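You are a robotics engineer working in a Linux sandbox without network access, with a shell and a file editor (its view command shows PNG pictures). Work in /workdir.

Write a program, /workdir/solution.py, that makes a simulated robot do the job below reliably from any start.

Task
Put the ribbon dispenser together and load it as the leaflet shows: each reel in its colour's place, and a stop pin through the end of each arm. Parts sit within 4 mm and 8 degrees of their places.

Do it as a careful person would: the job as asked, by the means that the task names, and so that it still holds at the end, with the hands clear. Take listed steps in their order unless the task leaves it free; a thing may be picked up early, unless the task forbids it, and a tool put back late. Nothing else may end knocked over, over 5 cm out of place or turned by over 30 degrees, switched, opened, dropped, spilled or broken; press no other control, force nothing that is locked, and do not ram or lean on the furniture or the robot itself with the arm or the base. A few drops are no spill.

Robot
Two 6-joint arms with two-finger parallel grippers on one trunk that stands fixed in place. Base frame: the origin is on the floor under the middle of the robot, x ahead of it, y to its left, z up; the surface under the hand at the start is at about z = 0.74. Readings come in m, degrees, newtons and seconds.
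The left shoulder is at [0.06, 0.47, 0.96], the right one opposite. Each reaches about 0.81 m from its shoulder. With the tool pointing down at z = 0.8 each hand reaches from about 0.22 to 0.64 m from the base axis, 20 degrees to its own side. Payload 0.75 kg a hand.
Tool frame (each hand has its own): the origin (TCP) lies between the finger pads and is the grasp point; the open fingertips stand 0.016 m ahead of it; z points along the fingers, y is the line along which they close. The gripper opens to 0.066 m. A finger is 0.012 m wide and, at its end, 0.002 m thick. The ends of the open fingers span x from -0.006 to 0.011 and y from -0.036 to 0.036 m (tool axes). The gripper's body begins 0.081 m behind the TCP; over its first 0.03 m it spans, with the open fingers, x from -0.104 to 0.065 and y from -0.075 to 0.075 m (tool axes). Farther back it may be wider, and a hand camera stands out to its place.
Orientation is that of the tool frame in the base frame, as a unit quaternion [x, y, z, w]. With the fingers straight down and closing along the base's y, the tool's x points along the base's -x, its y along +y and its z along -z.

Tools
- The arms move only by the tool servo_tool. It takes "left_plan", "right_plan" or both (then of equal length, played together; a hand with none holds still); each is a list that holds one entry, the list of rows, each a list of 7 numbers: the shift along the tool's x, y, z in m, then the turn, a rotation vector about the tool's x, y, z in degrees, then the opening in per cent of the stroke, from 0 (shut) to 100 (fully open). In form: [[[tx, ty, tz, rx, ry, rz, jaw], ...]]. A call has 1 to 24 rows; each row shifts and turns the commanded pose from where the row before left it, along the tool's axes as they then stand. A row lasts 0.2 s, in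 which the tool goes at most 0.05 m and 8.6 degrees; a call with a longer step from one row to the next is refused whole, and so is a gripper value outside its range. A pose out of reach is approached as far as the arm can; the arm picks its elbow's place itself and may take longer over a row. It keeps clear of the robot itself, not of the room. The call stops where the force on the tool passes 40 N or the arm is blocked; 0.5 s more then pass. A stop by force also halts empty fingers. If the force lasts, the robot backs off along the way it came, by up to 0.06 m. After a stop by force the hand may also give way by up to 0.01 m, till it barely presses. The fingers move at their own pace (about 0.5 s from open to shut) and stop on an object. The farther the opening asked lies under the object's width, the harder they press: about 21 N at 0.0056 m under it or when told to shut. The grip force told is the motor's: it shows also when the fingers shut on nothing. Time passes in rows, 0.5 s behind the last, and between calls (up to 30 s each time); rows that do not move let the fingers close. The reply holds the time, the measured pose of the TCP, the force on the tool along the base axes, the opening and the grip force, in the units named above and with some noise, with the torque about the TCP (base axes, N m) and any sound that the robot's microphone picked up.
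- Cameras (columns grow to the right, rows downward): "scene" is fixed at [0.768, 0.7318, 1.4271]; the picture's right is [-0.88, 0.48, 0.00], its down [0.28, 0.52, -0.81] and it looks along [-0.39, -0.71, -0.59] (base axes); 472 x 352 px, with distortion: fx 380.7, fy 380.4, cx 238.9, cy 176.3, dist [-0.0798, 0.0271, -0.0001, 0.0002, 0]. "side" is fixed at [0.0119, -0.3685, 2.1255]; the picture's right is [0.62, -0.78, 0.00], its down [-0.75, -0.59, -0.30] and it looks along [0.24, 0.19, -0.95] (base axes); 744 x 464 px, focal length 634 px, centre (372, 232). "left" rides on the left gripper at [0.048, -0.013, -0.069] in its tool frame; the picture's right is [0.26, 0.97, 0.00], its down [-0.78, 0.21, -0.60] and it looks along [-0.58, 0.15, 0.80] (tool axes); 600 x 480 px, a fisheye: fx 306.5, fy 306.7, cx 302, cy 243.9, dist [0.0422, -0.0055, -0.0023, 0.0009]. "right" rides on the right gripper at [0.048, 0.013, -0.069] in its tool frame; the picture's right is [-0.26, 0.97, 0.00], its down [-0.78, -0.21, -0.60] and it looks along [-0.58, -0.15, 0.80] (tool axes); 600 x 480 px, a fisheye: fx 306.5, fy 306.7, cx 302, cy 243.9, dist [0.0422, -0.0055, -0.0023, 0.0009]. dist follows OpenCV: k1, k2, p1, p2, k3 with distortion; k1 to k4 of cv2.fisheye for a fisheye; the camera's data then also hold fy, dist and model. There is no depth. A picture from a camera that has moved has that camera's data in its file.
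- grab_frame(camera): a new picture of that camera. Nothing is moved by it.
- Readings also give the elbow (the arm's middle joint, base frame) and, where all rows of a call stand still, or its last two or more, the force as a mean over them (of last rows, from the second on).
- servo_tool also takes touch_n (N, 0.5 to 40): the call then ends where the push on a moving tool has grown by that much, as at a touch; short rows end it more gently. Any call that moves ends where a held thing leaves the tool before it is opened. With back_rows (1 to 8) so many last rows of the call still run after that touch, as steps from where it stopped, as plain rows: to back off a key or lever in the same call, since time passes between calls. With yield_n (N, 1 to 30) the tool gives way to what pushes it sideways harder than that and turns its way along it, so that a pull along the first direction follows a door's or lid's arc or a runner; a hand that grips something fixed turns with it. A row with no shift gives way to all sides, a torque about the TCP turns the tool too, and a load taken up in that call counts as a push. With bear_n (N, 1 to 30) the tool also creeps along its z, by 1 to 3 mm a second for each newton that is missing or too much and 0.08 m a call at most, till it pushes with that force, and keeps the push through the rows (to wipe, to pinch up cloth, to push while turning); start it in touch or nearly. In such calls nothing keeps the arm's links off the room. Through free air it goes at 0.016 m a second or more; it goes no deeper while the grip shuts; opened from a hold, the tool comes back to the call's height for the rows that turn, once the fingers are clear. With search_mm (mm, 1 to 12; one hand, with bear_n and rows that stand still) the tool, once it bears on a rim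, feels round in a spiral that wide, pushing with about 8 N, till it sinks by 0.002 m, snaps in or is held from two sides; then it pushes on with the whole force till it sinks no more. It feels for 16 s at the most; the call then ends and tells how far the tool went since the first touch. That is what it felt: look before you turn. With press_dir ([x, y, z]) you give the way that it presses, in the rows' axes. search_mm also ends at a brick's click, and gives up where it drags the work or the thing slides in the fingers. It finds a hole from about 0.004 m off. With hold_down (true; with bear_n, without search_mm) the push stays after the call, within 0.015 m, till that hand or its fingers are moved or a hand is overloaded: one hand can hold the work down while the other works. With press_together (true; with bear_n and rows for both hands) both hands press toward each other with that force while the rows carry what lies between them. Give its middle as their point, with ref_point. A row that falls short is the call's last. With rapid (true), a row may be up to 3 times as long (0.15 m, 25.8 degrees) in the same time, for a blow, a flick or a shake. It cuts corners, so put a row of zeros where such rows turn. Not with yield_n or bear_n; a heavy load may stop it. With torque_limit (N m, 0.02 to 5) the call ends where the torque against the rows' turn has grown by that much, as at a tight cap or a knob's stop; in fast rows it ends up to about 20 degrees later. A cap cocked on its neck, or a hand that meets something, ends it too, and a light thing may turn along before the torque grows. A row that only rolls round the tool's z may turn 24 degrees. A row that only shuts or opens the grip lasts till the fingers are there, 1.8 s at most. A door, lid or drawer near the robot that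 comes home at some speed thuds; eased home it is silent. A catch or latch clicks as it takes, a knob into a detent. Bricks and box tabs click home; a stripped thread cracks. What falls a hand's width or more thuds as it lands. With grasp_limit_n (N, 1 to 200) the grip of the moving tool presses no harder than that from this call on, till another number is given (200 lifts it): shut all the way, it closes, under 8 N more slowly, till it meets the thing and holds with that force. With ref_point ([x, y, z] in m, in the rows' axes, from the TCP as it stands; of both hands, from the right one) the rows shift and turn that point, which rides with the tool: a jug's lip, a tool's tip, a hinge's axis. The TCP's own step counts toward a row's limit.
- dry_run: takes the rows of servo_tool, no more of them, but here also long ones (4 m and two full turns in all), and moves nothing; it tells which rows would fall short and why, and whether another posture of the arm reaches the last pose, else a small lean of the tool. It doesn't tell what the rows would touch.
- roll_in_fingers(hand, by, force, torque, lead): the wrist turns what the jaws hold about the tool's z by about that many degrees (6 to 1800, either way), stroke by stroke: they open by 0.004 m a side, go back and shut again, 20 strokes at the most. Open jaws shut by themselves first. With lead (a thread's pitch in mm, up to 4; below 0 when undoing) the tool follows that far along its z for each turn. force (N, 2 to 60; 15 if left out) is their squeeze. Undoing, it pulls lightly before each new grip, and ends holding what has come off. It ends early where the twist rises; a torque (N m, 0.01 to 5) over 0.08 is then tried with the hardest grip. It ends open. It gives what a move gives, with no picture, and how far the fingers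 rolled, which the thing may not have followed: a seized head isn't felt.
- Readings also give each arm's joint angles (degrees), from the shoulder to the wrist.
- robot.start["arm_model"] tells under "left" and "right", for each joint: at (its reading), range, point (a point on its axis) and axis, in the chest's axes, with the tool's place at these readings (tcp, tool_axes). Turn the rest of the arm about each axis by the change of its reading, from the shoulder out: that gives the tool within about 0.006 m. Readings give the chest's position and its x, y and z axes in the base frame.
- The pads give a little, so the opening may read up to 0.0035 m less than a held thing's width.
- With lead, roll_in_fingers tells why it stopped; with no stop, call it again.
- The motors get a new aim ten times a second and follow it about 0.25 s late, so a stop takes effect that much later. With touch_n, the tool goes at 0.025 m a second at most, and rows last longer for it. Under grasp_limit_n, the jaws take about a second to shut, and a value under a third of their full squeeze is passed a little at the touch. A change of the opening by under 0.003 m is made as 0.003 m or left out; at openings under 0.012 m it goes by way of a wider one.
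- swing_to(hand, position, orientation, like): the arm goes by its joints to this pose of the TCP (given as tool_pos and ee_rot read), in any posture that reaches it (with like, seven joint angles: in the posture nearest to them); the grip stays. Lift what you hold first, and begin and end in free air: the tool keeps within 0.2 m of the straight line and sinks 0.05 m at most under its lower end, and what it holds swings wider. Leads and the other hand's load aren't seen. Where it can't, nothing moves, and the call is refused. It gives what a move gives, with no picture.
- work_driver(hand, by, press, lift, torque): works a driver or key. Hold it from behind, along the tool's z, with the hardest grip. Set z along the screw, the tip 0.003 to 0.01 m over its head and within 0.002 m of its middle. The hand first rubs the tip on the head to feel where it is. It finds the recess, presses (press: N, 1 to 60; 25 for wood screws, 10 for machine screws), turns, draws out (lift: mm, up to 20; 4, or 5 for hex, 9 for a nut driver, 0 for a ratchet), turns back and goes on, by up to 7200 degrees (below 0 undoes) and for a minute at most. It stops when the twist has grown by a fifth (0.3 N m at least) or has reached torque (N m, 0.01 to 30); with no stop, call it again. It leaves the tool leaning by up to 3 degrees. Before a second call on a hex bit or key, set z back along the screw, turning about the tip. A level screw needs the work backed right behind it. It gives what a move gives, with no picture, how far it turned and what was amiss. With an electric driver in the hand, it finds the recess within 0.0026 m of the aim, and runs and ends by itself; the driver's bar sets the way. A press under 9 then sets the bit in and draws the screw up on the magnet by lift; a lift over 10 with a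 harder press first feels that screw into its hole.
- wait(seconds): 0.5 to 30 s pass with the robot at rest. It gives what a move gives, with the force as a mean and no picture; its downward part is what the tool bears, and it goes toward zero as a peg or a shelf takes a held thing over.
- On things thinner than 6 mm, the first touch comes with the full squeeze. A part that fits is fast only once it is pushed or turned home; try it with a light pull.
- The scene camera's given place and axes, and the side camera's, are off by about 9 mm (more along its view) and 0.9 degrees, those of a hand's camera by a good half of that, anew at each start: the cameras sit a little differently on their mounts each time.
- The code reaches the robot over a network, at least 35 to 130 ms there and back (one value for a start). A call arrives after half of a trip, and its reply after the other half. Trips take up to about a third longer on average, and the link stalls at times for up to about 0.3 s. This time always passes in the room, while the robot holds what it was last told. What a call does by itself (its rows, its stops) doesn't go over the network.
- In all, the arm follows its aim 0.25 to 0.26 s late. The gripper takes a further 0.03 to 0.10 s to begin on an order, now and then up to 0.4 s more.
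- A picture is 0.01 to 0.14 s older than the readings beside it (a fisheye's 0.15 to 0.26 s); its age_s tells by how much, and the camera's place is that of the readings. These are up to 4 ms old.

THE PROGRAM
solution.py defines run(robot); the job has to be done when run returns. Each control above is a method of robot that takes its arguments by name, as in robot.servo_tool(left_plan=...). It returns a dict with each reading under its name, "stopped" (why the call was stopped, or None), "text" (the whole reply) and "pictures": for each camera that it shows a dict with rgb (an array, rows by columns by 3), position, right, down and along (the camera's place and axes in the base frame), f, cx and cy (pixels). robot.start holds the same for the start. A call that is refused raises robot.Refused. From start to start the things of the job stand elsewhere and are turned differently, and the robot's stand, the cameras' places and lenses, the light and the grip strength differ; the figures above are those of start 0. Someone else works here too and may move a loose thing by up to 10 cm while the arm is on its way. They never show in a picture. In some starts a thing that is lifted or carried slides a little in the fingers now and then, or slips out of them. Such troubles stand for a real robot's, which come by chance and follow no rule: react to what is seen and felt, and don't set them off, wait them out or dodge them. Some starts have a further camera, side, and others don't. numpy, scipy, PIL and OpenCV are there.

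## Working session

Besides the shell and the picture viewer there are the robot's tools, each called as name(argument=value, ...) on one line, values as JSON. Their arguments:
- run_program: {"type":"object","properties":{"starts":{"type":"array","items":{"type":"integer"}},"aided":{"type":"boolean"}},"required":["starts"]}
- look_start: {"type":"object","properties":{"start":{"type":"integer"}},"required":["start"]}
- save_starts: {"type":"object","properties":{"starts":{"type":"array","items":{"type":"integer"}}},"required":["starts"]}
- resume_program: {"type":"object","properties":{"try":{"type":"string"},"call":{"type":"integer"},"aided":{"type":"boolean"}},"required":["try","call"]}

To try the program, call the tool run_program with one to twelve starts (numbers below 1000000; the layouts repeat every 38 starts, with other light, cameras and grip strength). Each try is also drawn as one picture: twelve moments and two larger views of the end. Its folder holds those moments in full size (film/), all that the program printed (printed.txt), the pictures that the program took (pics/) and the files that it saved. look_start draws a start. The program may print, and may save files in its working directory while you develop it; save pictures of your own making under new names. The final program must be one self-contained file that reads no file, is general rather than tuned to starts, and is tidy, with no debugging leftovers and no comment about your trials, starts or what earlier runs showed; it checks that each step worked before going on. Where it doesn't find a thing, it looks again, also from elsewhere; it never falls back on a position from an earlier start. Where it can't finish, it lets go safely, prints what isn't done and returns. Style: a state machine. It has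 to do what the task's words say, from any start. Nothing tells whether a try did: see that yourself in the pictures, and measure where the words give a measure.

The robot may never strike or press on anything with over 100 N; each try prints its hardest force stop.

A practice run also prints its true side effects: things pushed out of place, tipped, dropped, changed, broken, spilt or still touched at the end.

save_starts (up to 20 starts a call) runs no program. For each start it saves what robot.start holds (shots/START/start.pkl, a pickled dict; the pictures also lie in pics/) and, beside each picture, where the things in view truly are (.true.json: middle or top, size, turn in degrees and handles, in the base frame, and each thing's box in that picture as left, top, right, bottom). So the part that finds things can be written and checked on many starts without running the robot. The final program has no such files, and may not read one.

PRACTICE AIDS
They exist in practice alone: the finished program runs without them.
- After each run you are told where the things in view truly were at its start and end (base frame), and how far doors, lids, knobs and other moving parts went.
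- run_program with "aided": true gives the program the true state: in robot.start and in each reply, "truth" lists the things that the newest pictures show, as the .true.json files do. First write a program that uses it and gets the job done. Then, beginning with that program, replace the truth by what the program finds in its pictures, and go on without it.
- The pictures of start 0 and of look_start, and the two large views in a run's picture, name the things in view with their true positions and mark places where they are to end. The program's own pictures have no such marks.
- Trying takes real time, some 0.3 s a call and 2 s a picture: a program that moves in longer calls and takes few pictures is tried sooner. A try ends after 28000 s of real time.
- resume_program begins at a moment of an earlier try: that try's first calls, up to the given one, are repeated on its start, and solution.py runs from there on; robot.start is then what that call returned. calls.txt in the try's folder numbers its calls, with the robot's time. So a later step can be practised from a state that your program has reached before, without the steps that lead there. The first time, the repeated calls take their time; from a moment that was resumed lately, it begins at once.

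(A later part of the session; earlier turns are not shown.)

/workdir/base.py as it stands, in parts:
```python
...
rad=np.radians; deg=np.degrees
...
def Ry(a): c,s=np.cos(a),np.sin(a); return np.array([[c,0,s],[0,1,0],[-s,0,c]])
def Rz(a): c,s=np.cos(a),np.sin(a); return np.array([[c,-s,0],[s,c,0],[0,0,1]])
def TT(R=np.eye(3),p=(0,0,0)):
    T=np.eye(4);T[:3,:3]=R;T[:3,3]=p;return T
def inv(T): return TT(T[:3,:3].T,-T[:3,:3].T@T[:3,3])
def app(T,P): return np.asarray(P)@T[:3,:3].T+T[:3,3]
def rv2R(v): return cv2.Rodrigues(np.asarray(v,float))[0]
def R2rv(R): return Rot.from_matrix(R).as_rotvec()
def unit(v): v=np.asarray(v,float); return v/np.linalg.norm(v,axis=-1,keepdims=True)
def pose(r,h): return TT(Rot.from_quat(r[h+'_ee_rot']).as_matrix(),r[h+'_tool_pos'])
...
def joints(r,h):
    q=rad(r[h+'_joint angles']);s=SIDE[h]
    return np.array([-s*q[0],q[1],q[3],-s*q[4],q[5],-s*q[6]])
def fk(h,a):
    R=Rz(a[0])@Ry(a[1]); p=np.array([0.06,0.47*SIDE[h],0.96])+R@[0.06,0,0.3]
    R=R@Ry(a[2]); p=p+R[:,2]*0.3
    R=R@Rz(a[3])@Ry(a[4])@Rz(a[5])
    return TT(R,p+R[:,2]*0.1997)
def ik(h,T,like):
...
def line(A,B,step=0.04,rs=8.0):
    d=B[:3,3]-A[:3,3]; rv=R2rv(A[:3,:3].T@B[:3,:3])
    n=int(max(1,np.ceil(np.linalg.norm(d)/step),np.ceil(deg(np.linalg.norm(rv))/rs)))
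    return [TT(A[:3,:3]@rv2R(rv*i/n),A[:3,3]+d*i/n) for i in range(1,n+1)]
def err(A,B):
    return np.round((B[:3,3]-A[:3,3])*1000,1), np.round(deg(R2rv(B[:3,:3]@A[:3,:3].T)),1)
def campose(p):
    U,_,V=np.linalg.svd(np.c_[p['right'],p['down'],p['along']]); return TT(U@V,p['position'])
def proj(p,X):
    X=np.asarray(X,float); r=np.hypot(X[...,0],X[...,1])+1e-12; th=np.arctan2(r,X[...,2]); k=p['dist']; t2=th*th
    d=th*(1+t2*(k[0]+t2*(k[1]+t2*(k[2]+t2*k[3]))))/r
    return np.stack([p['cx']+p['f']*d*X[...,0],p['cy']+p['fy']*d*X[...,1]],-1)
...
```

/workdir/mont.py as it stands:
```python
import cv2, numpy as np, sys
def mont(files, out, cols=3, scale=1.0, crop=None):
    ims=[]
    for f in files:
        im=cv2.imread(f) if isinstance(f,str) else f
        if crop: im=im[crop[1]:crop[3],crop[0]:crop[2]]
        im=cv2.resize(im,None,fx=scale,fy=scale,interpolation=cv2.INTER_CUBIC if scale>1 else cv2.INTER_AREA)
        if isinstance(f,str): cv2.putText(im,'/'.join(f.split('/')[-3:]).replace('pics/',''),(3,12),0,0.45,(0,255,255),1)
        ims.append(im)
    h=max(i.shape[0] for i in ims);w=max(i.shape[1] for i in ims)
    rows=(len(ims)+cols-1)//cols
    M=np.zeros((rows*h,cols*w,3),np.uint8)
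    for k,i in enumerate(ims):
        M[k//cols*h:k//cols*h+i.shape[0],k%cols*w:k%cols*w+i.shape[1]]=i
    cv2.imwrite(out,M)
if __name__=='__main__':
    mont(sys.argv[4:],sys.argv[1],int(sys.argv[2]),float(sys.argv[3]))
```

View /workdir/v/a.png

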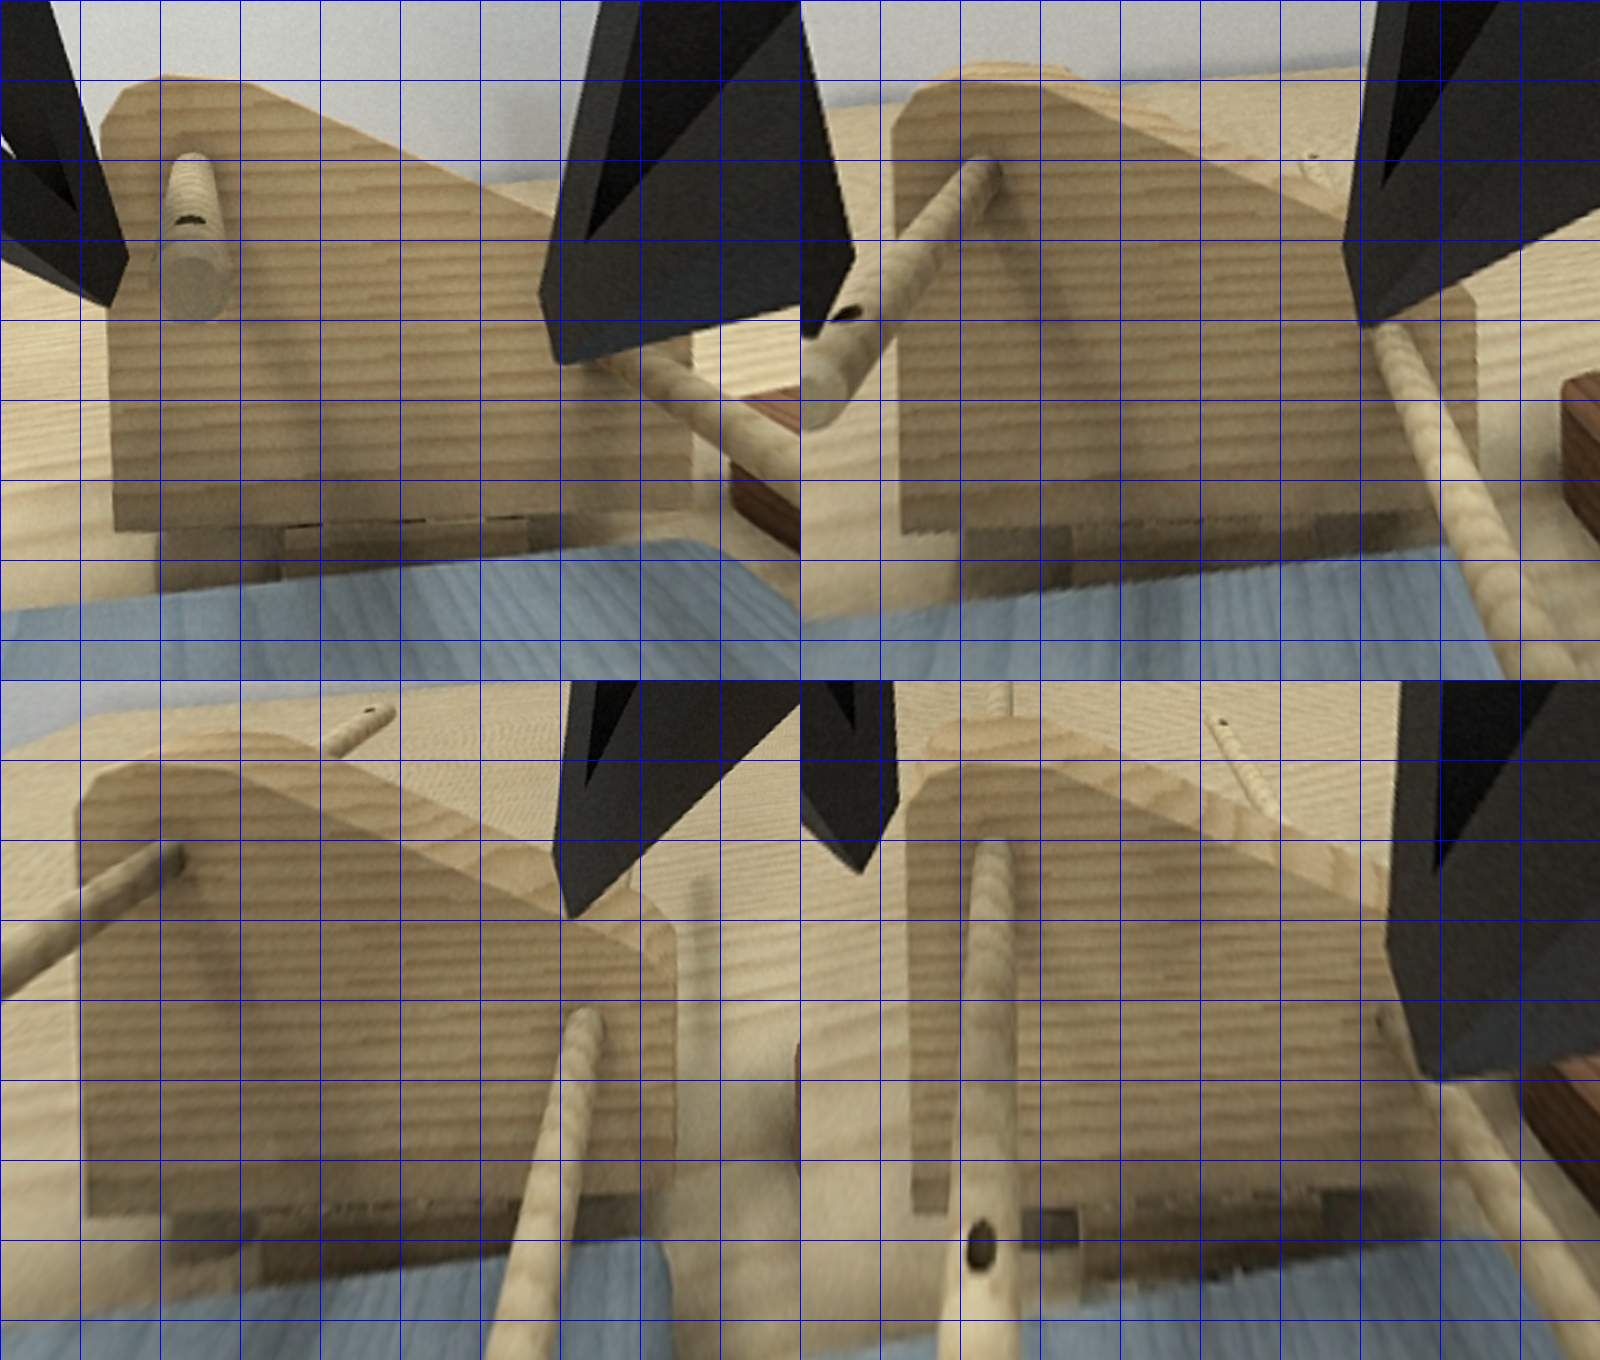

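```bash
cd /workdir; cat > ba.py <<'E'
import pickle,cv2
from base import *
from scipy.optimize import least_squares
from scipy import ndimage as ni
def seg(a,b,n,n1,n2,m=0.08):
    a,b=np.array(a,float),np.array(b,float); t=np.linspace(m,1-m,n)[:,None]
    o=np.ones((n,1)); return np.c_[a+(b-a)*t,o*unit(b-a),o*np.array(n1,float),o*np.array(n2,float)]
def circ(c,ax,r,n,n1,out=1):
    ax=np.array(ax,float); u=unit(np.cross(ax,[0.3,0.5,0.81])); v=np.cross(ax,u); a=np.linspace(0,2*np.pi,n,endpoint=False)[:,None]
    d=np.cos(a)*u+np.sin(a)*v; o=np.ones((n,1))
    return np.c_[np.array(c)+r*d,np.cross(ax,d),o*np.array(n1,float),d*out if out else o*np.array(n1,float)]
def sil(a,b,r,n,C):
    a,b=np.array(a,float),np.array(b,float); ax=unit(b-a); w=C-a; w=w-ax*(w@ax); D=np.linalg.norm(w); w/=D; s=np.cross(ax,w); k=min(r/D,0.99); out=[]
    for sg in (1,-1):
        nn=k*w+sg*np.sqrt(1-k*k)*s; out.append(seg(a+r*nn,b+r*nn,n,w,w))
    return np.vstack(out)
def rect(x0,x1,y0,y1,z,nx,ny,m=0.1,inner=False):
    Z=[0,0,1]; f=(lambda n:Z) if inner else (lambda n:n)
    return np.vstack([seg([x0,y0,z],[x1,y0,z],nx,Z,f([0,-1,0]),m),seg([x0,y1,z],[x1,y1,z],nx,Z,f([0,1,0]),m),seg([x0,y0,z],[x0,y1,z],ny,Z,f([-1,0,0]),m),seg([x1,y0,z],[x1,y1,z],ny,Z,f([1,0,0]),m)])
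def prism_planes(poly,ax,lo,hi):
    i,j=[k for k in range(3) if k!=ax]; pl=[]; poly=np.array(poly,float); c=poly.mean(0)
    for a,b in zip(poly,np.roll(poly,-1,0)):
        n=unit([b[1]-a[1],a[0]-b[0]]); n*=np.sign(n@(a-c)); N=np.zeros(4); N[i],N[j],N[3]=n[0],n[1],n@a; pl.append(N)
    for s,v in ((1,hi),(-1,-lo)):
        N=np.zeros(4); N[ax]=s; N[3]=v; pl.append(N)
    return np.array(pl)
def ngon(c,r,n=12): a=np.arange(n)*2*np.pi/n; return np.c_[c[0]+r*np.cos(a),c[1]+r*np.sin(a)]
def hidden(C,P,T,pl,shrink=0.0004):
    Ti=inv(T); C=app(Ti,C); P=app(Ti,P)
    a=pl[:,:3]@C-pl[:,3]+shrink; b=P@pl[:,:3].T-pl[:,3]+shrink
    t=a/(a-b+1e-15); lo=np.where((a>0)&(b<=0),t,0).max(1); hi=np.where((a<=0)&(b>0),t,1).min(1)
    return (lo<hi)&~((a>0)&(b>0)).any(1)
def fingermask(rgb):
    g=cv2.GaussianBlur(rgb,(0,0),1).astype(int); m=((g.max(2)<75)&(g.max(2)-g.min(2)<18)).astype(np.uint8)
    m=cv2.morphologyEx(m,cv2.MORPH_OPEN,np.ones((3,3),np.uint8))
    n,l=cv2.connectedComponents(m); keep=set(l[-1])|set(l[:,0])|set(l[:,-1])|set(l[0]); keep.discard(0)
    return cv2.dilate(np.isin(l,list(keep)).astype(np.uint8),np.ones((9,9),np.uint8))>0
def measure(img,uv,nrm,R):
    s=np.arange(-R-3,R+3.01,0.5); tg=nrm[:,::-1]*[1,-1]; prof=0
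    for k in (-2,-1,0,1,2):
        q=(uv[:,None]+s[None,:,None]*nrm[:,None]+k*tg[:,None]).astype(np.float32)
        prof=prof+cv2.remap(img,q[...,0],q[...,1],cv2.INTER_LINEAR)/5
    g=np.linalg.norm(ni.gaussian_filter1d(prof,2.0,axis=1,order=1),axis=2)
    w=g*np.exp(-0.5*(s/(R*0.9))**2); pk=(g[:,1:-1]>=g[:,:-2])&(g[:,1:-1]>g[:,2:])&(np.abs(s[1:-1])<=R)
    i=np.argmax(w[:,1:-1]*pk,1)+1; k=np.arange(len(uv)); a,b,c=g[k,i-1],g[k,i],g[k,i+1]
    return s[i]+0.25*(a-c)/(a-2*b+c-1e-9), b*pk[k,i-1]
def draw(l,uv,ok,tgt,sc=2):
    im=cv2.resize(l['pic']['rgb'][...,::-1],None,fx=sc,fy=sc,interpolation=cv2.INTER_CUBIC)
    for p,t in zip(uv[ok],tgt[ok]):
        cv2.circle(im,tuple(((t+0.5)*sc-0.5).round().astype(int)),1,(0,255,0),-1); cv2.circle(im,tuple(((p+0.5)*sc-0.5).round().astype(int)),1,(0,0,255),-1)
    return im
E
cat > t2.py <<'E'
from ba import *
from mont import mont
L=pickle.load(open('runs/005_start16/log.pkl','rb'))
S=dict(fx=0.484,fy=0.075,fyaw=0,sl=0.03,sw=0.0075,sy=0.0,ux=0.589,uy=0.272,uz=0.760,uyaw=rad(-11),u2x=0.588,u2y=0.262,u2yaw=rad(14),
 th=0.0075,yb=0.072,yf=-0.072,ay1=-0.05,az1=0.045,al1=0.104,ay2=0.05,az2=0.09,al2=0.079,ar=0.005,h1=0.096,h2=0.071,hr=0.0022,t0=0.0915,t1=0.45,zt=0.112,zb=0.0,
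 bx=0.0,by=0,byaw=0,hub=0.0145,bore=0.0057,rr=0.0265,fw=0.09,fb=-0.028)
reels=[[0.383,0.262],[0.404,0.432],[0.31,0.358],[0.299,0.272]]
for k,r in enumerate(reels): S['rx%d'%k],S['ry%d'%k]=r
names=[k for k in S if k not in ('fx','fy','fyaw','zb','bx','by','byaw')]
def xf(T,E): R=T[:3,:3]; return np.c_[app(T,E[:,:3]),E[:,3:6]@R.T,E[:,6:9]@R.T,E[:,9:]@R.T]
def model(s,i,C):
    F=TT(Rz(s['fyaw']),[s['fx'],s['fy'],0.768])
    U=TT(Rz(s['uyaw']),[s['ux'],s['uy'],s['uz']]) if i<11 else TT(Rz(s['u2yaw']),[s['u2x'],s['u2y'],s['uz']])
    Cu=app(inv(U),C); E={}
    E['foot']=xf(F,rect(-.105,.105,-s['fw'],s['fw'],0,24,20))
    E['footb']=xf(F,rect(-.105,.105,-s['fw'],s['fw'],s['fb'],12,10)); E['footb'][:,6:9]*=-1
    E['slot']=xf(F,rect(-s['sw'],s['sw'],s['sy']-s['sl'],s['sy']+s['sl'],0,4,14,0.15,True))
    e=[];sl=unit([0,-s['t1'],1])
    for sg in (1,-1):
        x=sg*s['th'];X=[sg,0,0]
        e+=[seg([x,s['yb'],0],[x,s['yb'],0.095],12,X,[0,1,0]),seg([x,s['yf'],0],[x,s['yf'],0.05],7,X,[0,-1,0]),
            seg([x,-0.055,s['t0']-0.055*s['t1']],[x,0.035,s['t0']+0.035*s['t1']],16,X,sl),seg([x,0.035,0],[x,0.07,0],5,X,[0,0,-1]),seg([x,-0.035,0],[x,-0.07,0],5,X,[0,0,-1]),seg([x,0.044,s['zt']],[x,0.056,s['zt']],3,X,[0,0,1])]
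    E['plate']=xf(U,np.vstack(e)); e=[];f=[];g=[]
    for k in '12':
        y,z,l,h=s['ay'+k],s['az'+k],s['al'+k],s['h'+k]
        for sg in (1,-1):
            e.append(sil([sg*0.01,y,z],[sg*l,y,z],s['ar'],12,Cu)); f.append(circ([sg*l,y,z],[1,0,0],s['ar'],10,[sg,0,0]))
            c=circ([sg*h,y,z],[0,0,1],s['hr'],10,[0,0,1],0); c[:,2]=z+np.sqrt(s['ar']**2-(c[:,1]-y)**2); c[:,6:9]=c[:,9:]=unit((c[:,:3]-[0,y,z])*[0,1,1]); g.append(c)
    E['arm']=xf(U,np.vstack(e));E['end']=xf(U,np.vstack(f));E['hole']=xf(U,np.vstack(g))
    for n,r in (('hub','hub'),('bore','bore'),('rim','rr')):
        E[n]=np.vstack([circ([s['rx%d'%k],s['ry%d'%k],0.783],[0,0,1],s[r],16,[0,0,1],0) for k in range(4)])
    return E,F,U
def occ(s,F,U):
    return [(F,prism_planes([[-.105,-.09],[.105,-.09],[.105,.09],[-.105,.09]],2,-0.028,0)),(U,prism_planes([[-.072,0],[.072,0],[.072,.1],[.057,.112],[.04,.11],[-.072,.057]],0,-.007,.007))]+[(U,prism_planes(ngon((s['ay'+k],s['az'+k]),s['ar']),0,-s['al'+k],s['al'+k])) for k in '12']
idx=[i for i in range(len(L)) if i!=11]
img={i:cv2.cvtColor(L[i]['pic']['rgb'].astype(np.float32)/255,cv2.COLOR_RGB2Lab)*np.float32([1,1.5,1.5]) for i in idx}
fm={i:fingermask(L[i]['pic']['rgb']) for i in idx}
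C0={i:campose(L[i]['pic']) for i in idx}
cam=lambda i,x:C0[i]@TT(rv2R(x[3:]),x[:3])
X={i:np.zeros(6) for i in idx}
def obs(i,R):
    T=cam(i,X[i]);C=T[:3,3];E,F,U=model(S,i,C);kind=np.concatenate([[k]*len(v) for k,v in E.items()]);E=np.vstack(list(E.values()));p=L[i]['pic']
    v=unit(C-E[:,:3]); ok=np.maximum((v*E[:,6:9]).sum(1),(v*E[:,9:]).sum(1))>0.15
    for To,pl in occ(S,F,U): ok&=~hidden(C,E[:,:3],To,pl)
    uv=proj(p,app(inv(T),E[:,:3]));t=unit(proj(p,app(inv(T),E[:,:3]+1e-4*E[:,3:6]))-uv);n=t[:,::-1]*[1,-1]
    ok&=(uv[:,0]>6)&(uv[:,0]<594)&(uv[:,1]>6)&(uv[:,1]<474); ok&=~fm[i][np.clip(uv[:,1],0,479).astype(int),np.clip(uv[:,0],0,599).astype(int)]
    dist=np.linalg.norm(C-E[:,:3],axis=1)
    ok&=~(np.isin(kind,['hole','end'])&((dist>0.16)|(R>4))); ok&=~((kind=='bore')&(R>5))
    d,g=measure(img[i],uv,n,R); ok&=g>0.5
    return dict(ok=ok,n=n,tgt=uv+d[:,None]*n,w=np.minimum(g/2.5,1),uv=uv,kind=kind,d=d)
def res(i,x,s,o):
    T=cam(i,x);E=np.vstack(list(model(s,i,T[:3,3])[0].values()))[o['ok']]
    return ((proj(L[i]['pic'],app(inv(T),E[:,:3]))-o['tgt'][o['ok']])*o['n'][o['ok']]).sum(1)
for it,R in enumerate([14,10,8,6,5,4,3,3,2.5,2.5,2,2]):
    O={i:obs(i,R) for i in idx}
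    for inner in range(2):
        ns=len(names);N=ns+6*len(idx);H=np.zeros((N,N));b=np.zeros(N)
        for k,i in enumerate(idx):
            r=res(i,X[i],S,O[i]);J=[]
            for nm in names: J.append((res(i,X[i],{**S,nm:S[nm]+1e-5},O[i])-r)/1e-5)
            for j in range(6): J.append((res(i,X[i]+np.eye(6)[j]*1e-5,S,O[i])-r)/1e-5)
            J=np.array(J).T;w=O[i]['w'][O[i]['ok']]/(1+(r/(R*0.2))**2);ii=np.r_[:ns,ns+6*k:ns+6*k+6]
            H[np.ix_(ii,ii)]+=J.T@(J*w[:,None]);b[ii]-=J.T@(r*w)
            pw=1/np.array([.004]*3+[.03]*3)**2*(R*0.3)**2; jj=ii[ns:];H[jj,jj]+=pw;b[jj]-=pw*X[i]
        H[range(ns),range(ns)]+=1e9 if it<2 else 1e6
        dx=np.linalg.solve(H,b)
        for j,nm in enumerate(names): S[nm]+=dx[j]
        for k,i in enumerate(idx): X[i]=X[i]+dx[ns+6*k:ns+6*k+6]
O={i:obs(i,2) for i in idx}
print({k:round(float(v)*1000,2) for k,v in S.items()})
for k in np.unique(O[0]['kind']): d=np.concatenate([O[i]['d'][O[i]['ok']&(O[i]['kind']==k)] for i in idx]); print(k,len(d),np.median(np.abs(d)).round(2),end='; ')
print()
for i in idx: print(i,L[i]['tag'],*err(C0[i],cam(i,X[i])),O[i]['ok'].sum(),np.median(np.abs(O[i]['d'][O[i]['ok']])).round(2))
pickle.dump((S,{i:cam(i,X[i]) for i in idx}),open('ba16.pkl','wb'))
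mont([draw(L[i],O[i]['uv'],O[i]['ok'],O[i]['tgt'],1.5)[::-1,::-1] for i in (1,5,8,17)],'v/a.png',2,1)
E
time python3 t2.py
```

```text
{'fx': 484.0, 'fy': 75.0, 'fyaw': 0.0, 'sl': 30.04, 'sw': 9.09, 'sy': -0.13, 'ux': 589.31, 'uy': 271.19, 'uz': 760.58, 'uyaw': -196.77, 'u2x': 588.44, 'u2y': 261.77, 'u2yaw': 238.7, 'th': 8.84, 'yb': 71.69, 'yf': -72.03, 'ay1': -50.18, 'az1': 42.86, 'al1': 105.25, 'ay2': 49.86, 'az2': 88.03, 'al2': 77.56, 'ar': 4.94, 'h1': 97.41, 'h2': 72.29, 'hr': 2.17, 't0': 92.22, 't1': 477.23, 'zt': 110.72, 'zb': 0.0, 'bx': 0.0, 'by': 0.0, 'byaw': 0.0, 'hub': 16.48, 'bore': 5.42, 'rr': 27.04, 'fw': 90.0, 'fb': -27.79, 'rx0': 383.13, 'ry0': 262.32, 'rx1': 405.65, 'ry1': 433.19, 'rx2': 311.08, 'ry2': 358.72, 'rx3': 299.8, 'ry3': 273.41}
arm 1784 0.2; bore 384 0.33; end 135 0.58; foot 1941 0.07; footb 98 0.07; hole 136 0.53; hub 388 0.12; plate 1456 0.17; rim 381 0.11; slot 1012 0.06; 
0 up [-0.3 -0.2 -3.1] [ 0.5  0.4 -2. ] 255 0.13
1 up [-0.1 -0.1 -3.1] [ 1.  -0.3 -2. ] 224 0.15
2 up [ 0.3 -0.4 -3.4] [ 1.1  0.1 -1.9] 172 0.14
3 up [-0.1 -0.8 -2.8] [ 0.5  0.8 -1.9] 146 0.15
4 up [-1.2 -1.4 -3.2] [-0.1  0.8 -2. ] 244 0.18
5 up [-1.7 -1.9 -3.3] [-0.6  0.4 -2. ] 291 0.16
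6 up [-1.5 -2.2 -3. ] [-0.7  0.1 -2. ] 258 0.16
7 up [-0.4 -0.4 -2.2] [ 0.9 -0.3 -2.1] 219 0.24
8 up [ 1.2 -0.7 -2.5] [ 0.9 -1.  -1.9] 258 0.16
9 up [ 1.  -0.4 -3.1] [ 1.3 -0.9 -1.7] 177 0.15
10 up [ 2.4 -1.2 -0.4] [ 1.7  1.  -1.1] 167 0.37
12 up [ 0.8 -0.7 -3.4] [ 1.2  0.1 -1.9] 149 0.1
13 up [-0.9 -0.3 -3.3] [ 0.4  0.3 -2.1] 221 0.13
14 up [ 1.  -0.3 -2. ] [ 0.9 -0.3 -2. ] 267 0.2
15 up [-0.4 -0.2 -2.9] [ 0.6  0.3 -2. ] 228 0.15
16  [-1.1  0.4 -2.7] [ 0.2  0.5 -2. ] 427 0.15
17 foot [-0.9  0.3 -3.5] [ 0.6 -0.2 -2. ] 195 0.06
18 foot [-1.8 -0.6 -3.7] [ 0.5  0.2 -2. ] 141 0.08
19 foot [-0.3 -0.3 -3.8] [ 0.7 -0.8 -2. ] 151 0.09
20 foot [-1.  -0.2 -3.5] [ 0.7 -0.1 -2.1] 155 0.08
21 foot [-0.7  0.1 -3.4] [ 0.6 -0.5 -2. ] 86 0.09
22 foot [-2.4 -0.5 -3.8] [ 0.2  0.3 -2.1] 83 0.08
23 foot [-0.8 -0.8 -3.6] [ 0.8 -0.3 -2. ] 97 0.1
24 foot [-1.2  0.2 -3.6] [ 0.6 -0.2 -2.1] 179 0.08
25 hyst0+1 [-0.8 -0.1 -3.6] [ 0.8 -0.2 -2. ] 163 0.07
26 hyst0-1 [-0.6 -0.2 -3.7] [ 0.7 -0.2 -2. ] 164 0.08
27 hyst1+1 [-0.7 -0.1 -3.6] [ 0.7 -0.2 -2.1] 163 0.08
28 hyst1-1 [-0.7 -0.4 -3.5] [ 0.8 -0.3 -2. ] 167 0.08
29 hyst2+1 [-0.7 -0.3 -3.6] [ 0.7 -0.3 -2. ] 163 0.07
30 hyst2-1 [-0.6 -0.2 -3.5] [ 0.8 -0.3 -2. ] 166 0.09
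31 hyst3+1 [-0.9 -0.1 -3.4] [ 0.8 -0.3 -2. ] 166 0.07
32 hyst3-1 [-0.8 -0.2 -3.5] [ 0.8 -0.3 -2. ] 163 0.07
33 hyst4+1 [-0.4 -0.3 -3.6] [ 0.8 -0.2 -2. ] 169 0.07
34 hyst4-1 [-0.5 -0.2 -3.4] [ 0.8 -0.3 -2. ] 167 0.07
35 hyst5+1 [-0.6 -0.3 -3.6] [ 0.8 -0.2 -2. ] 168 0.07
36 hyst5-1 [-0.5 -0.2 -3.5] [ 0.8 -0.2 -2. ] 164 0.07
37  [-1.9  0.4 -3.3] [ 0.1  0.4 -2.1] 388 0.16
38  [-0.5  1.2 -2.8] [ 0.1  0.4 -2.1] 290 0.17
39  [-0.2  0.7 -2.7] [ 0.3  0.4 -2.1] 264 0.14
real	2m54.235s
user	3m6.711s
sys	0m0.440s
```

View /workdir/v/a.png

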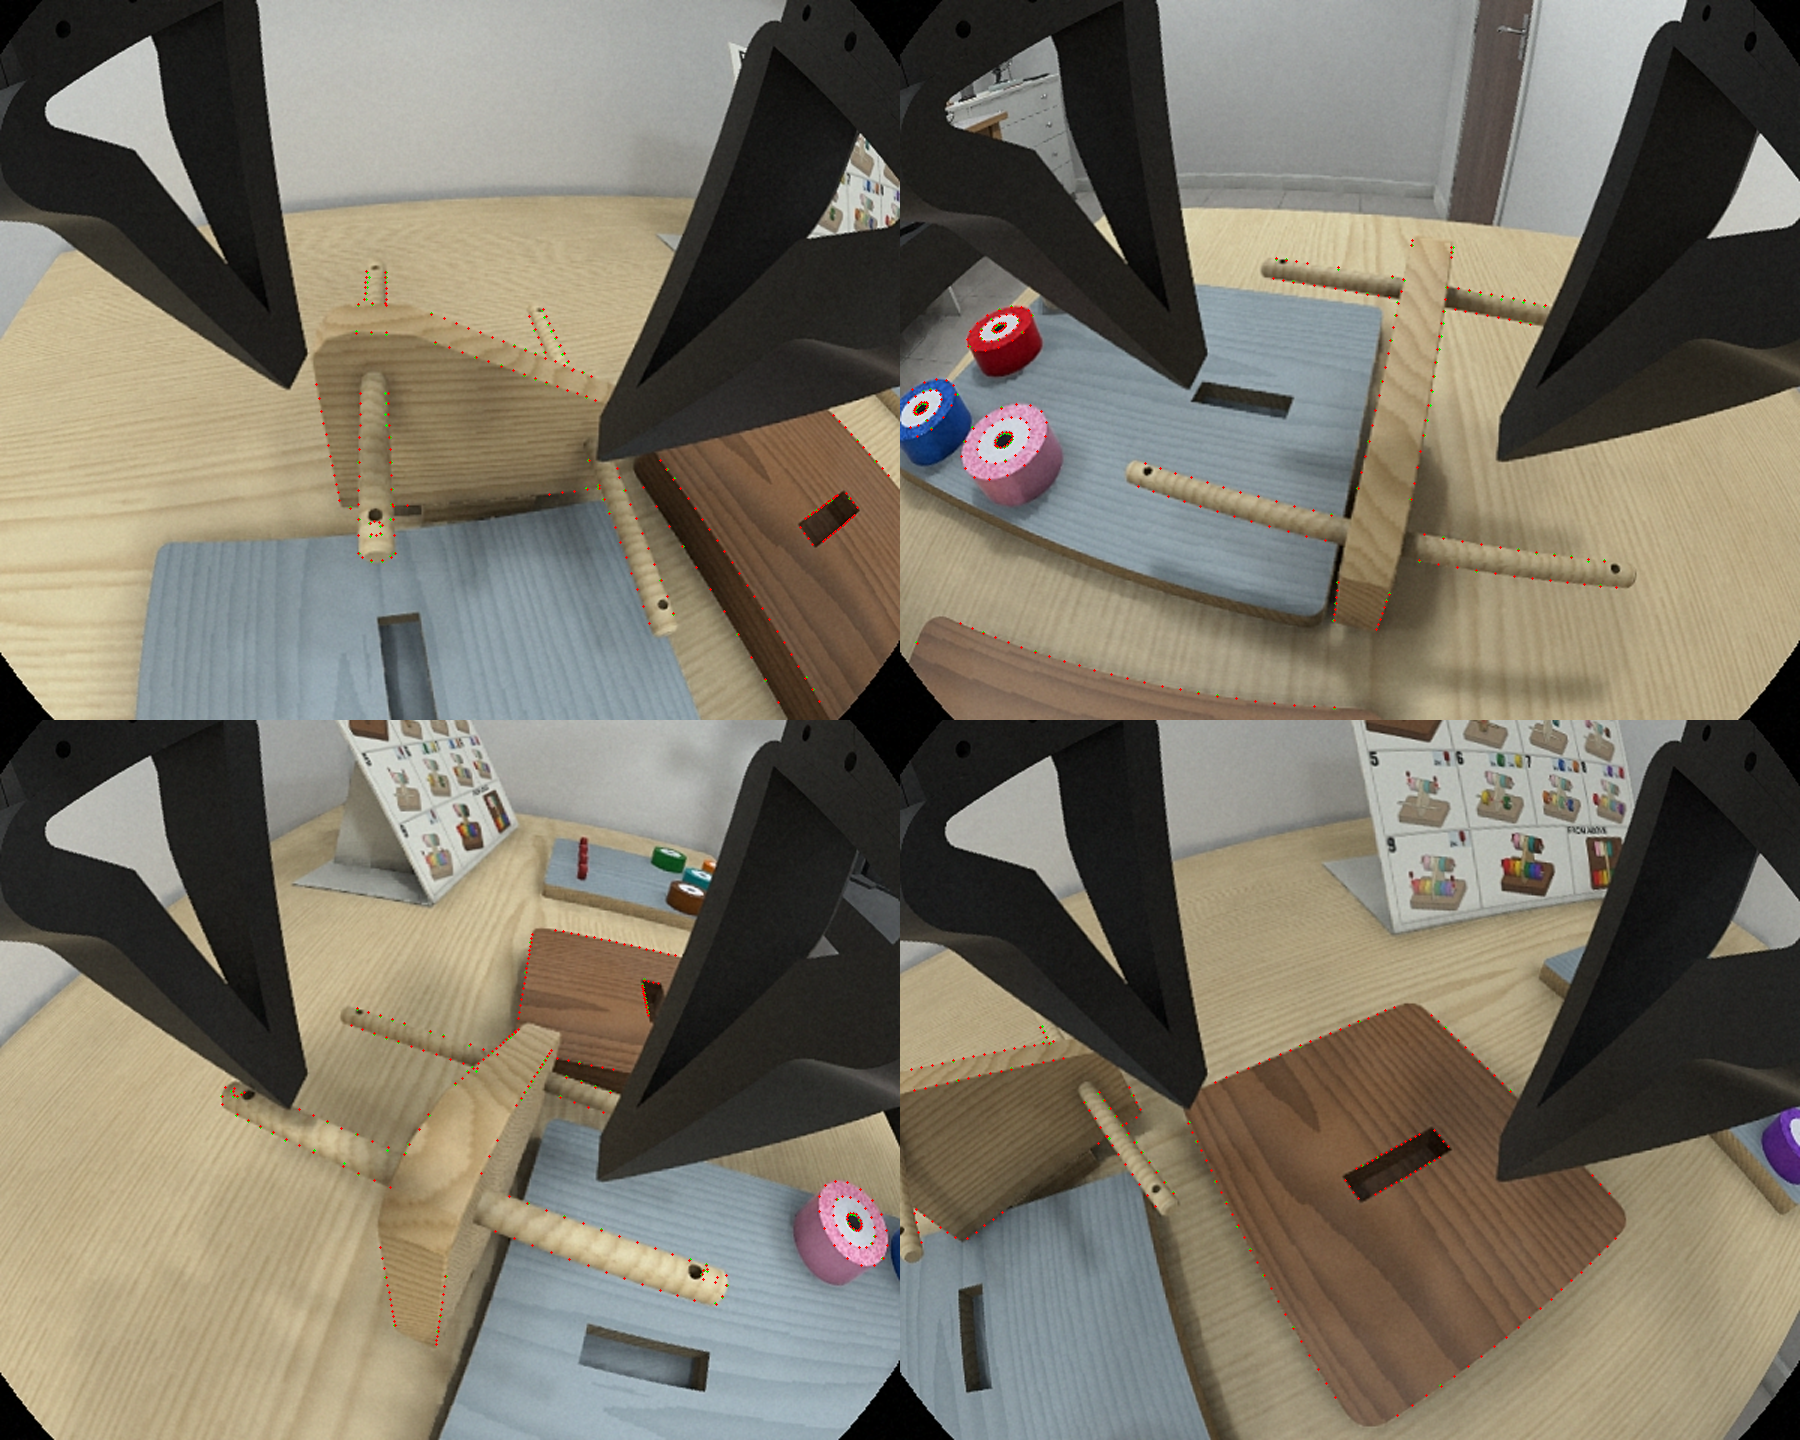

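```bash
cd /workdir; cat > t3.py <<'E'
from ba import *
from mont import mont
L=pickle.load(open('runs/005_start16/log.pkl','rb')); S,C=pickle.load(open('ba16.pkl','rb'))
def ortho(p,Tc,To,x0,x1,y0,y1,res):
    X,Y=np.meshgrid(np.arange(x0,x1,res),np.arange(y1,y0,-res))
    P=app(inv(Tc)@To,np.stack([X,Y,0*X],-1)); uv=proj(p,P).astype(np.float32)
    return cv2.remap(p['rgb'][...,::-1],uv[...,0],uv[...,1],cv2.INTER_CUBIC)
def U(i): return TT(Rz(S['uyaw']),[S['ux'],S['uy'],S['uz']]) if i<11 else TT(Rz(S['u2yaw']),[S['u2x'],S['u2y'],S['uz']])
ims=[]
for i,x,y,z in [(8,-.07,.05,.088),(7,-.07,.05,.088),(14,-.07,.05,.088),(14,.07,.05,.088),(13,-.07,.05,.088),(6,-.1,-.05,.043),(5,-.1,-.05,.043),(5,.1,-.05,.043),(4,-.1,-.05,.043),(3,-.1,-.05,.043),(18,-.1,-.05,.043),(20,-.1,-.05,.043)]:
    im=ortho(L[i]['pic'],C[i],U(i)@TT(p=[x,y,z+0.0048]),-.015,.015,-.01,.01,0.000075)
    for k in range(-3,4): cv2.line(im,(int(200+k*66.67),0),(int(200+k*66.67),267),(255,0,0) if k else (0,0,255),1)
    for k in range(-1,2): cv2.line(im,(0,int(133+k*66.67)),(400,int(133+k*66.67)),(255,0,0),1)
    cv2.putText(im,'%d x=%g'%(i,x),(3,20),0,0.7,(0,255,255),2); ims.append(im)
mont(ims,'v/a.png',4,1)
ims=[]
for i in (1,2,12,9):
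    To=U(i)@TT(np.array([[0,0,-1],[-1,0,0],[0,1,0]]),[-0.009,0,0])
    im=ortho(L[i]['pic'],C[i],To,-0.08,0.08,-0.03,0.12,0.0002)
    for k in range(0,17): cv2.line(im,(k*50,0),(k*50,750),(255,0,0),1); cv2.line(im,(0,k*50),(800,k*50),(255,0,0),1)
    ims.append(im)
mont(ims[1:3],'v/b.png',2,1)
E
python3 t3.py
```

```text
(no output)
```

View /workdir/v/a.png

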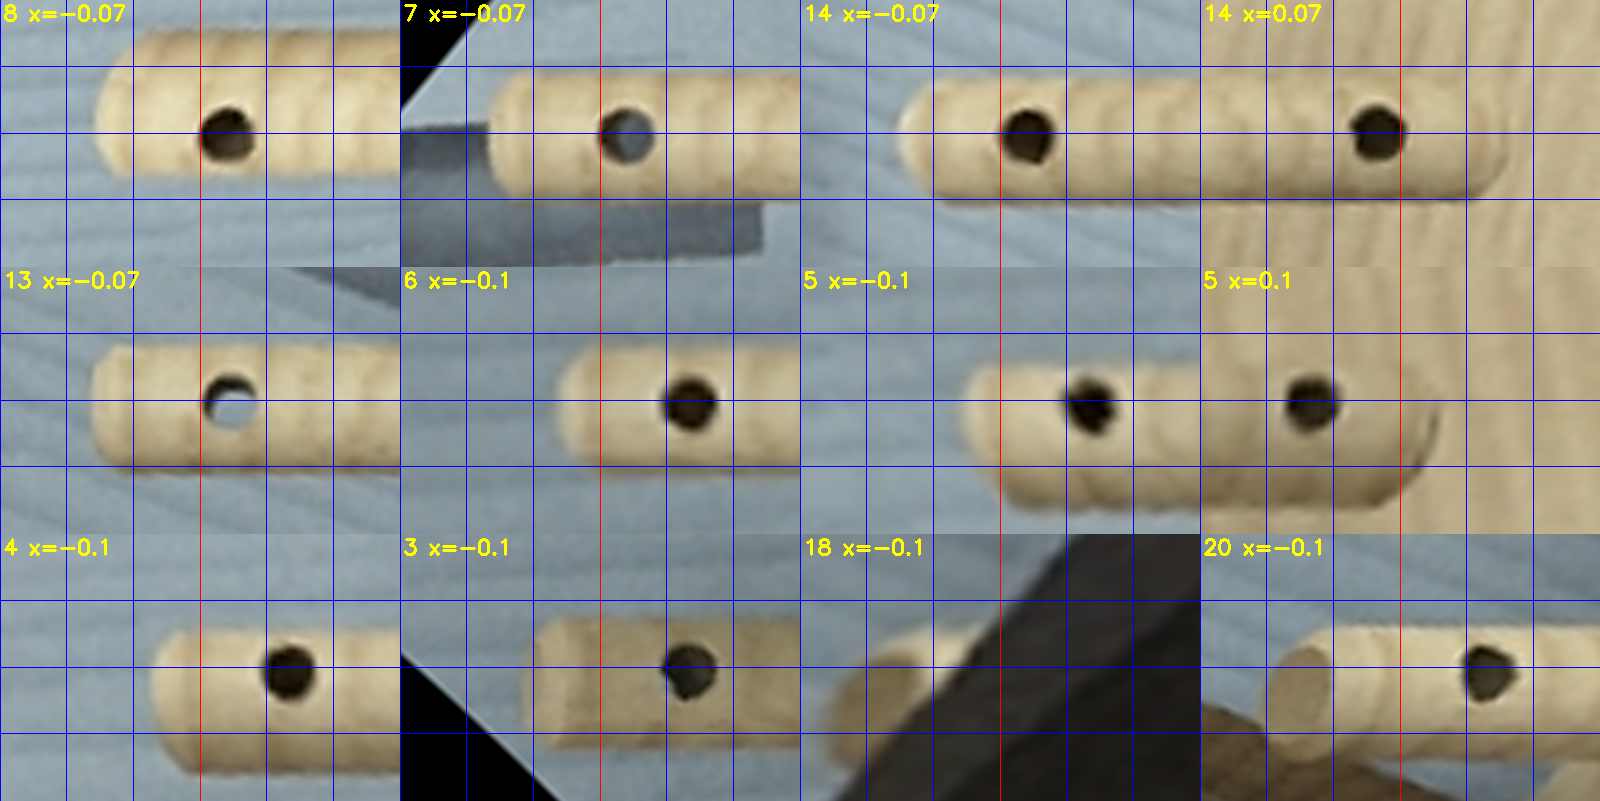

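View /workdir/v/b.png

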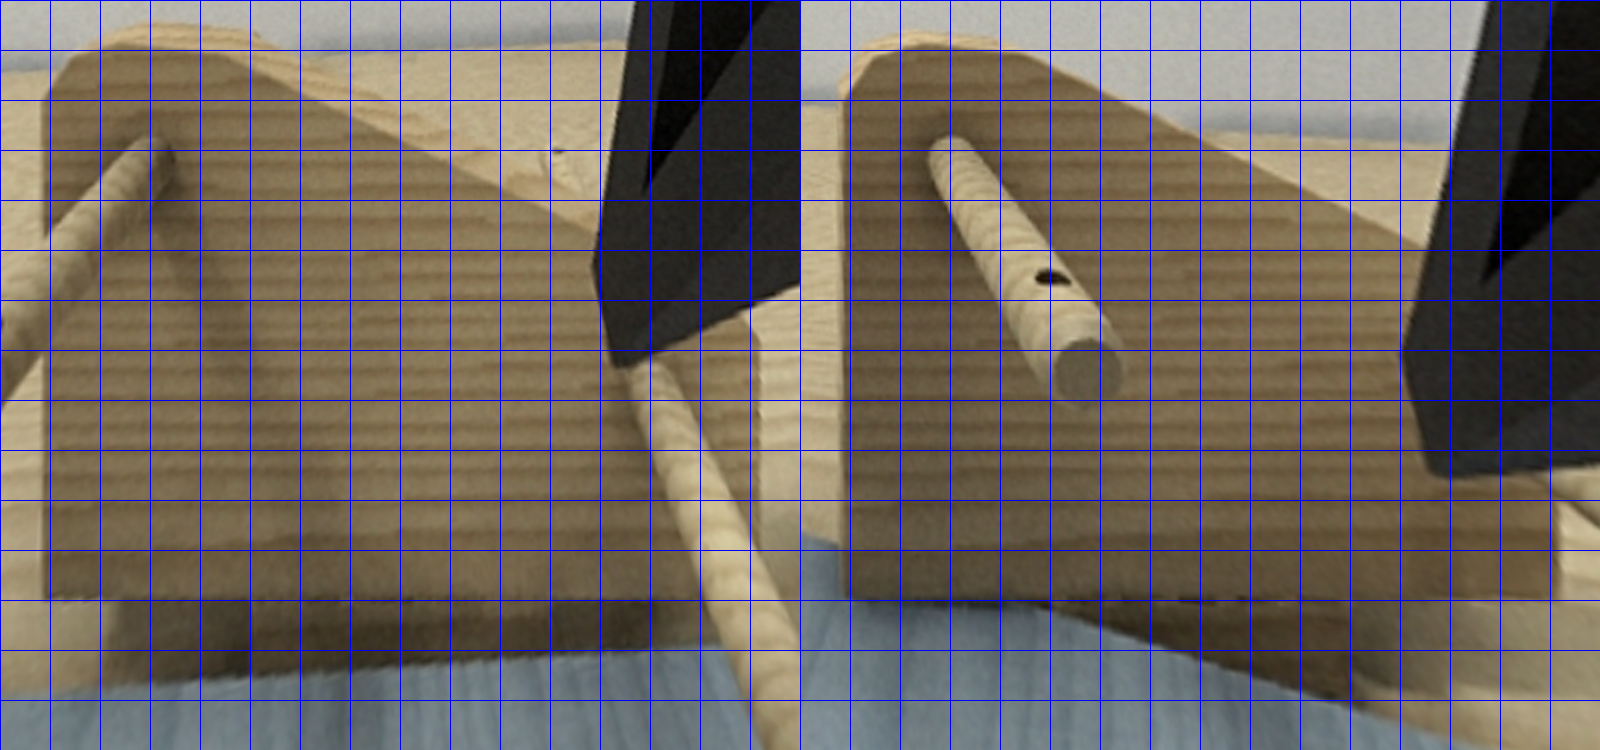

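```bash
cd /workdir
cat > t4.py <<'E'
from ba import *
L=pickle.load(open('runs/005_start16/log.pkl','rb')); S,C=pickle.load(open('ba16.pkl','rb'))
idx=[i for i in C if i!=10]
s0=pickle.load(open('shots/16/start.pkl','rb'))
M=[inv(pose(L[i]['r'],'left'))@campose(L[i]['pic']) for i in idx]
print(np.mean([m[:3,3] for m in M],0),np.std([m[:3,3] for m in M],0)*1000, deg(np.std([R2rv(M[0][:3,:3].T@m[:3,:3]) for m in M],0)))
M0=TT(M[0][:3,:3]@rv2R(np.mean([R2rv(M[0][:3,:3].T@m[:3,:3]) for m in M],0)),np.mean([m[:3,3] for m in M],0))
A={i:ik('left',campose(L[i]['pic'])@inv(M0),joints(L[i]['r'],'left')) for i in idx}
def grav(a):
    R=Rz(a[0])@Ry(a[1]); p1=np.zeros(3); p2=R@[0.06,0,0.3]; ax=R[:,1]; R=R@Ry(a[2]); f=R[:,2]; p3=p2+f*.3; R=R@Rz(a[3]); ax5=R[:,1]; R=R@Ry(a[4]); z=R[:,2]
    ms=[(0.8,p2*0.7),(0.75,p2+f*0.16),(0.9,p3+z*0.09)]
    t=lambda p,w,k:sum(m*9.8*np.cross(c-p,[0,0,-1])@w for m,c in ms[k:])
    return np.array([0,t(p1,ax,0),t(p2,ax,1),t(p3,f,2),t(p3,ax5,2),0])
def model(x,i,ns):
    a=A[i]+x[:6]; g=grav(A[i])
    if ns: a=a+g*np.r_[0,x[18:22],0]
    return TT(rv2R(x[15:18]),x[12:15])@fk('left',a)@M0@TT(rv2R(x[9:12]),x[6:9])
for ns in (0,1):
    def f(x):
        r=[]
        for i in idx:
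            T=model(x,i,ns); r+=list((T[:3,3]-C[i][:3,3])/0.0003)+list(R2rv(T[:3,:3]@C[i][:3,:3].T)/0.002)
        return np.r_[r,x[:6]/0.03,x[6:9]/0.003,x[9:12]/0.01,x[12:15]/0.001,x[15:18]/[1e-4,1e-4,.005],x[18:]/0.01]
    o=least_squares(f,np.zeros(22),loss='soft_l1'); x=o.x; r=o.fun[:6*len(idx)].reshape(-1,6)
    print('rms mm',(r[:,:3]*.3).std(0).round(2),'deg',deg(r[:,3:]*.002).std(0).round(3),'max',np.abs(r[:,:3]*.3).max(0).round(2))
    print('q',deg(x[:6]).round(2),'cam',(x[6:9]*1000).round(1),deg(x[9:12]).round(2),'base',(x[12:15]*1000).round(1),deg(x[15:18]).round(2),'sag deg/Nm',deg(x[18:]).round(3))
E
python3 t4.py
```

```text
[ 0.04772327 -0.01272035 -0.07025121] [0.2516839  0.15377611 0.16530392] [0.06535019 0.04447101 0.04839279]
rms mm [0.24 0.2  0.35] deg [0.053 0.063 0.027] max [0.73 0.65 1.09]
q [-0.38  0.1  -0.18  0.18 -0.3   1.47] cam [-0.6 -1.8  1.1] [0.67 0.23 0.41] base [ 0.1  2.  -1.1] [ 0.   -0.    0.01] sag deg/Nm [0. 0. 0. 0.]
rms mm [0.26 0.18 0.33] deg [0.05  0.059 0.025] max [0.9  0.47 1.02]
q [-0.39  0.09  0.28  0.18 -0.27  1.45] cam [-0.6 -1.7  0.9] [0.69 0.24 0.42] base [ 0.1  2.1 -1.4] [ 0. -0. -0.] sag deg/Nm [ 0.002 -0.132 -0.136 -0.335]
```

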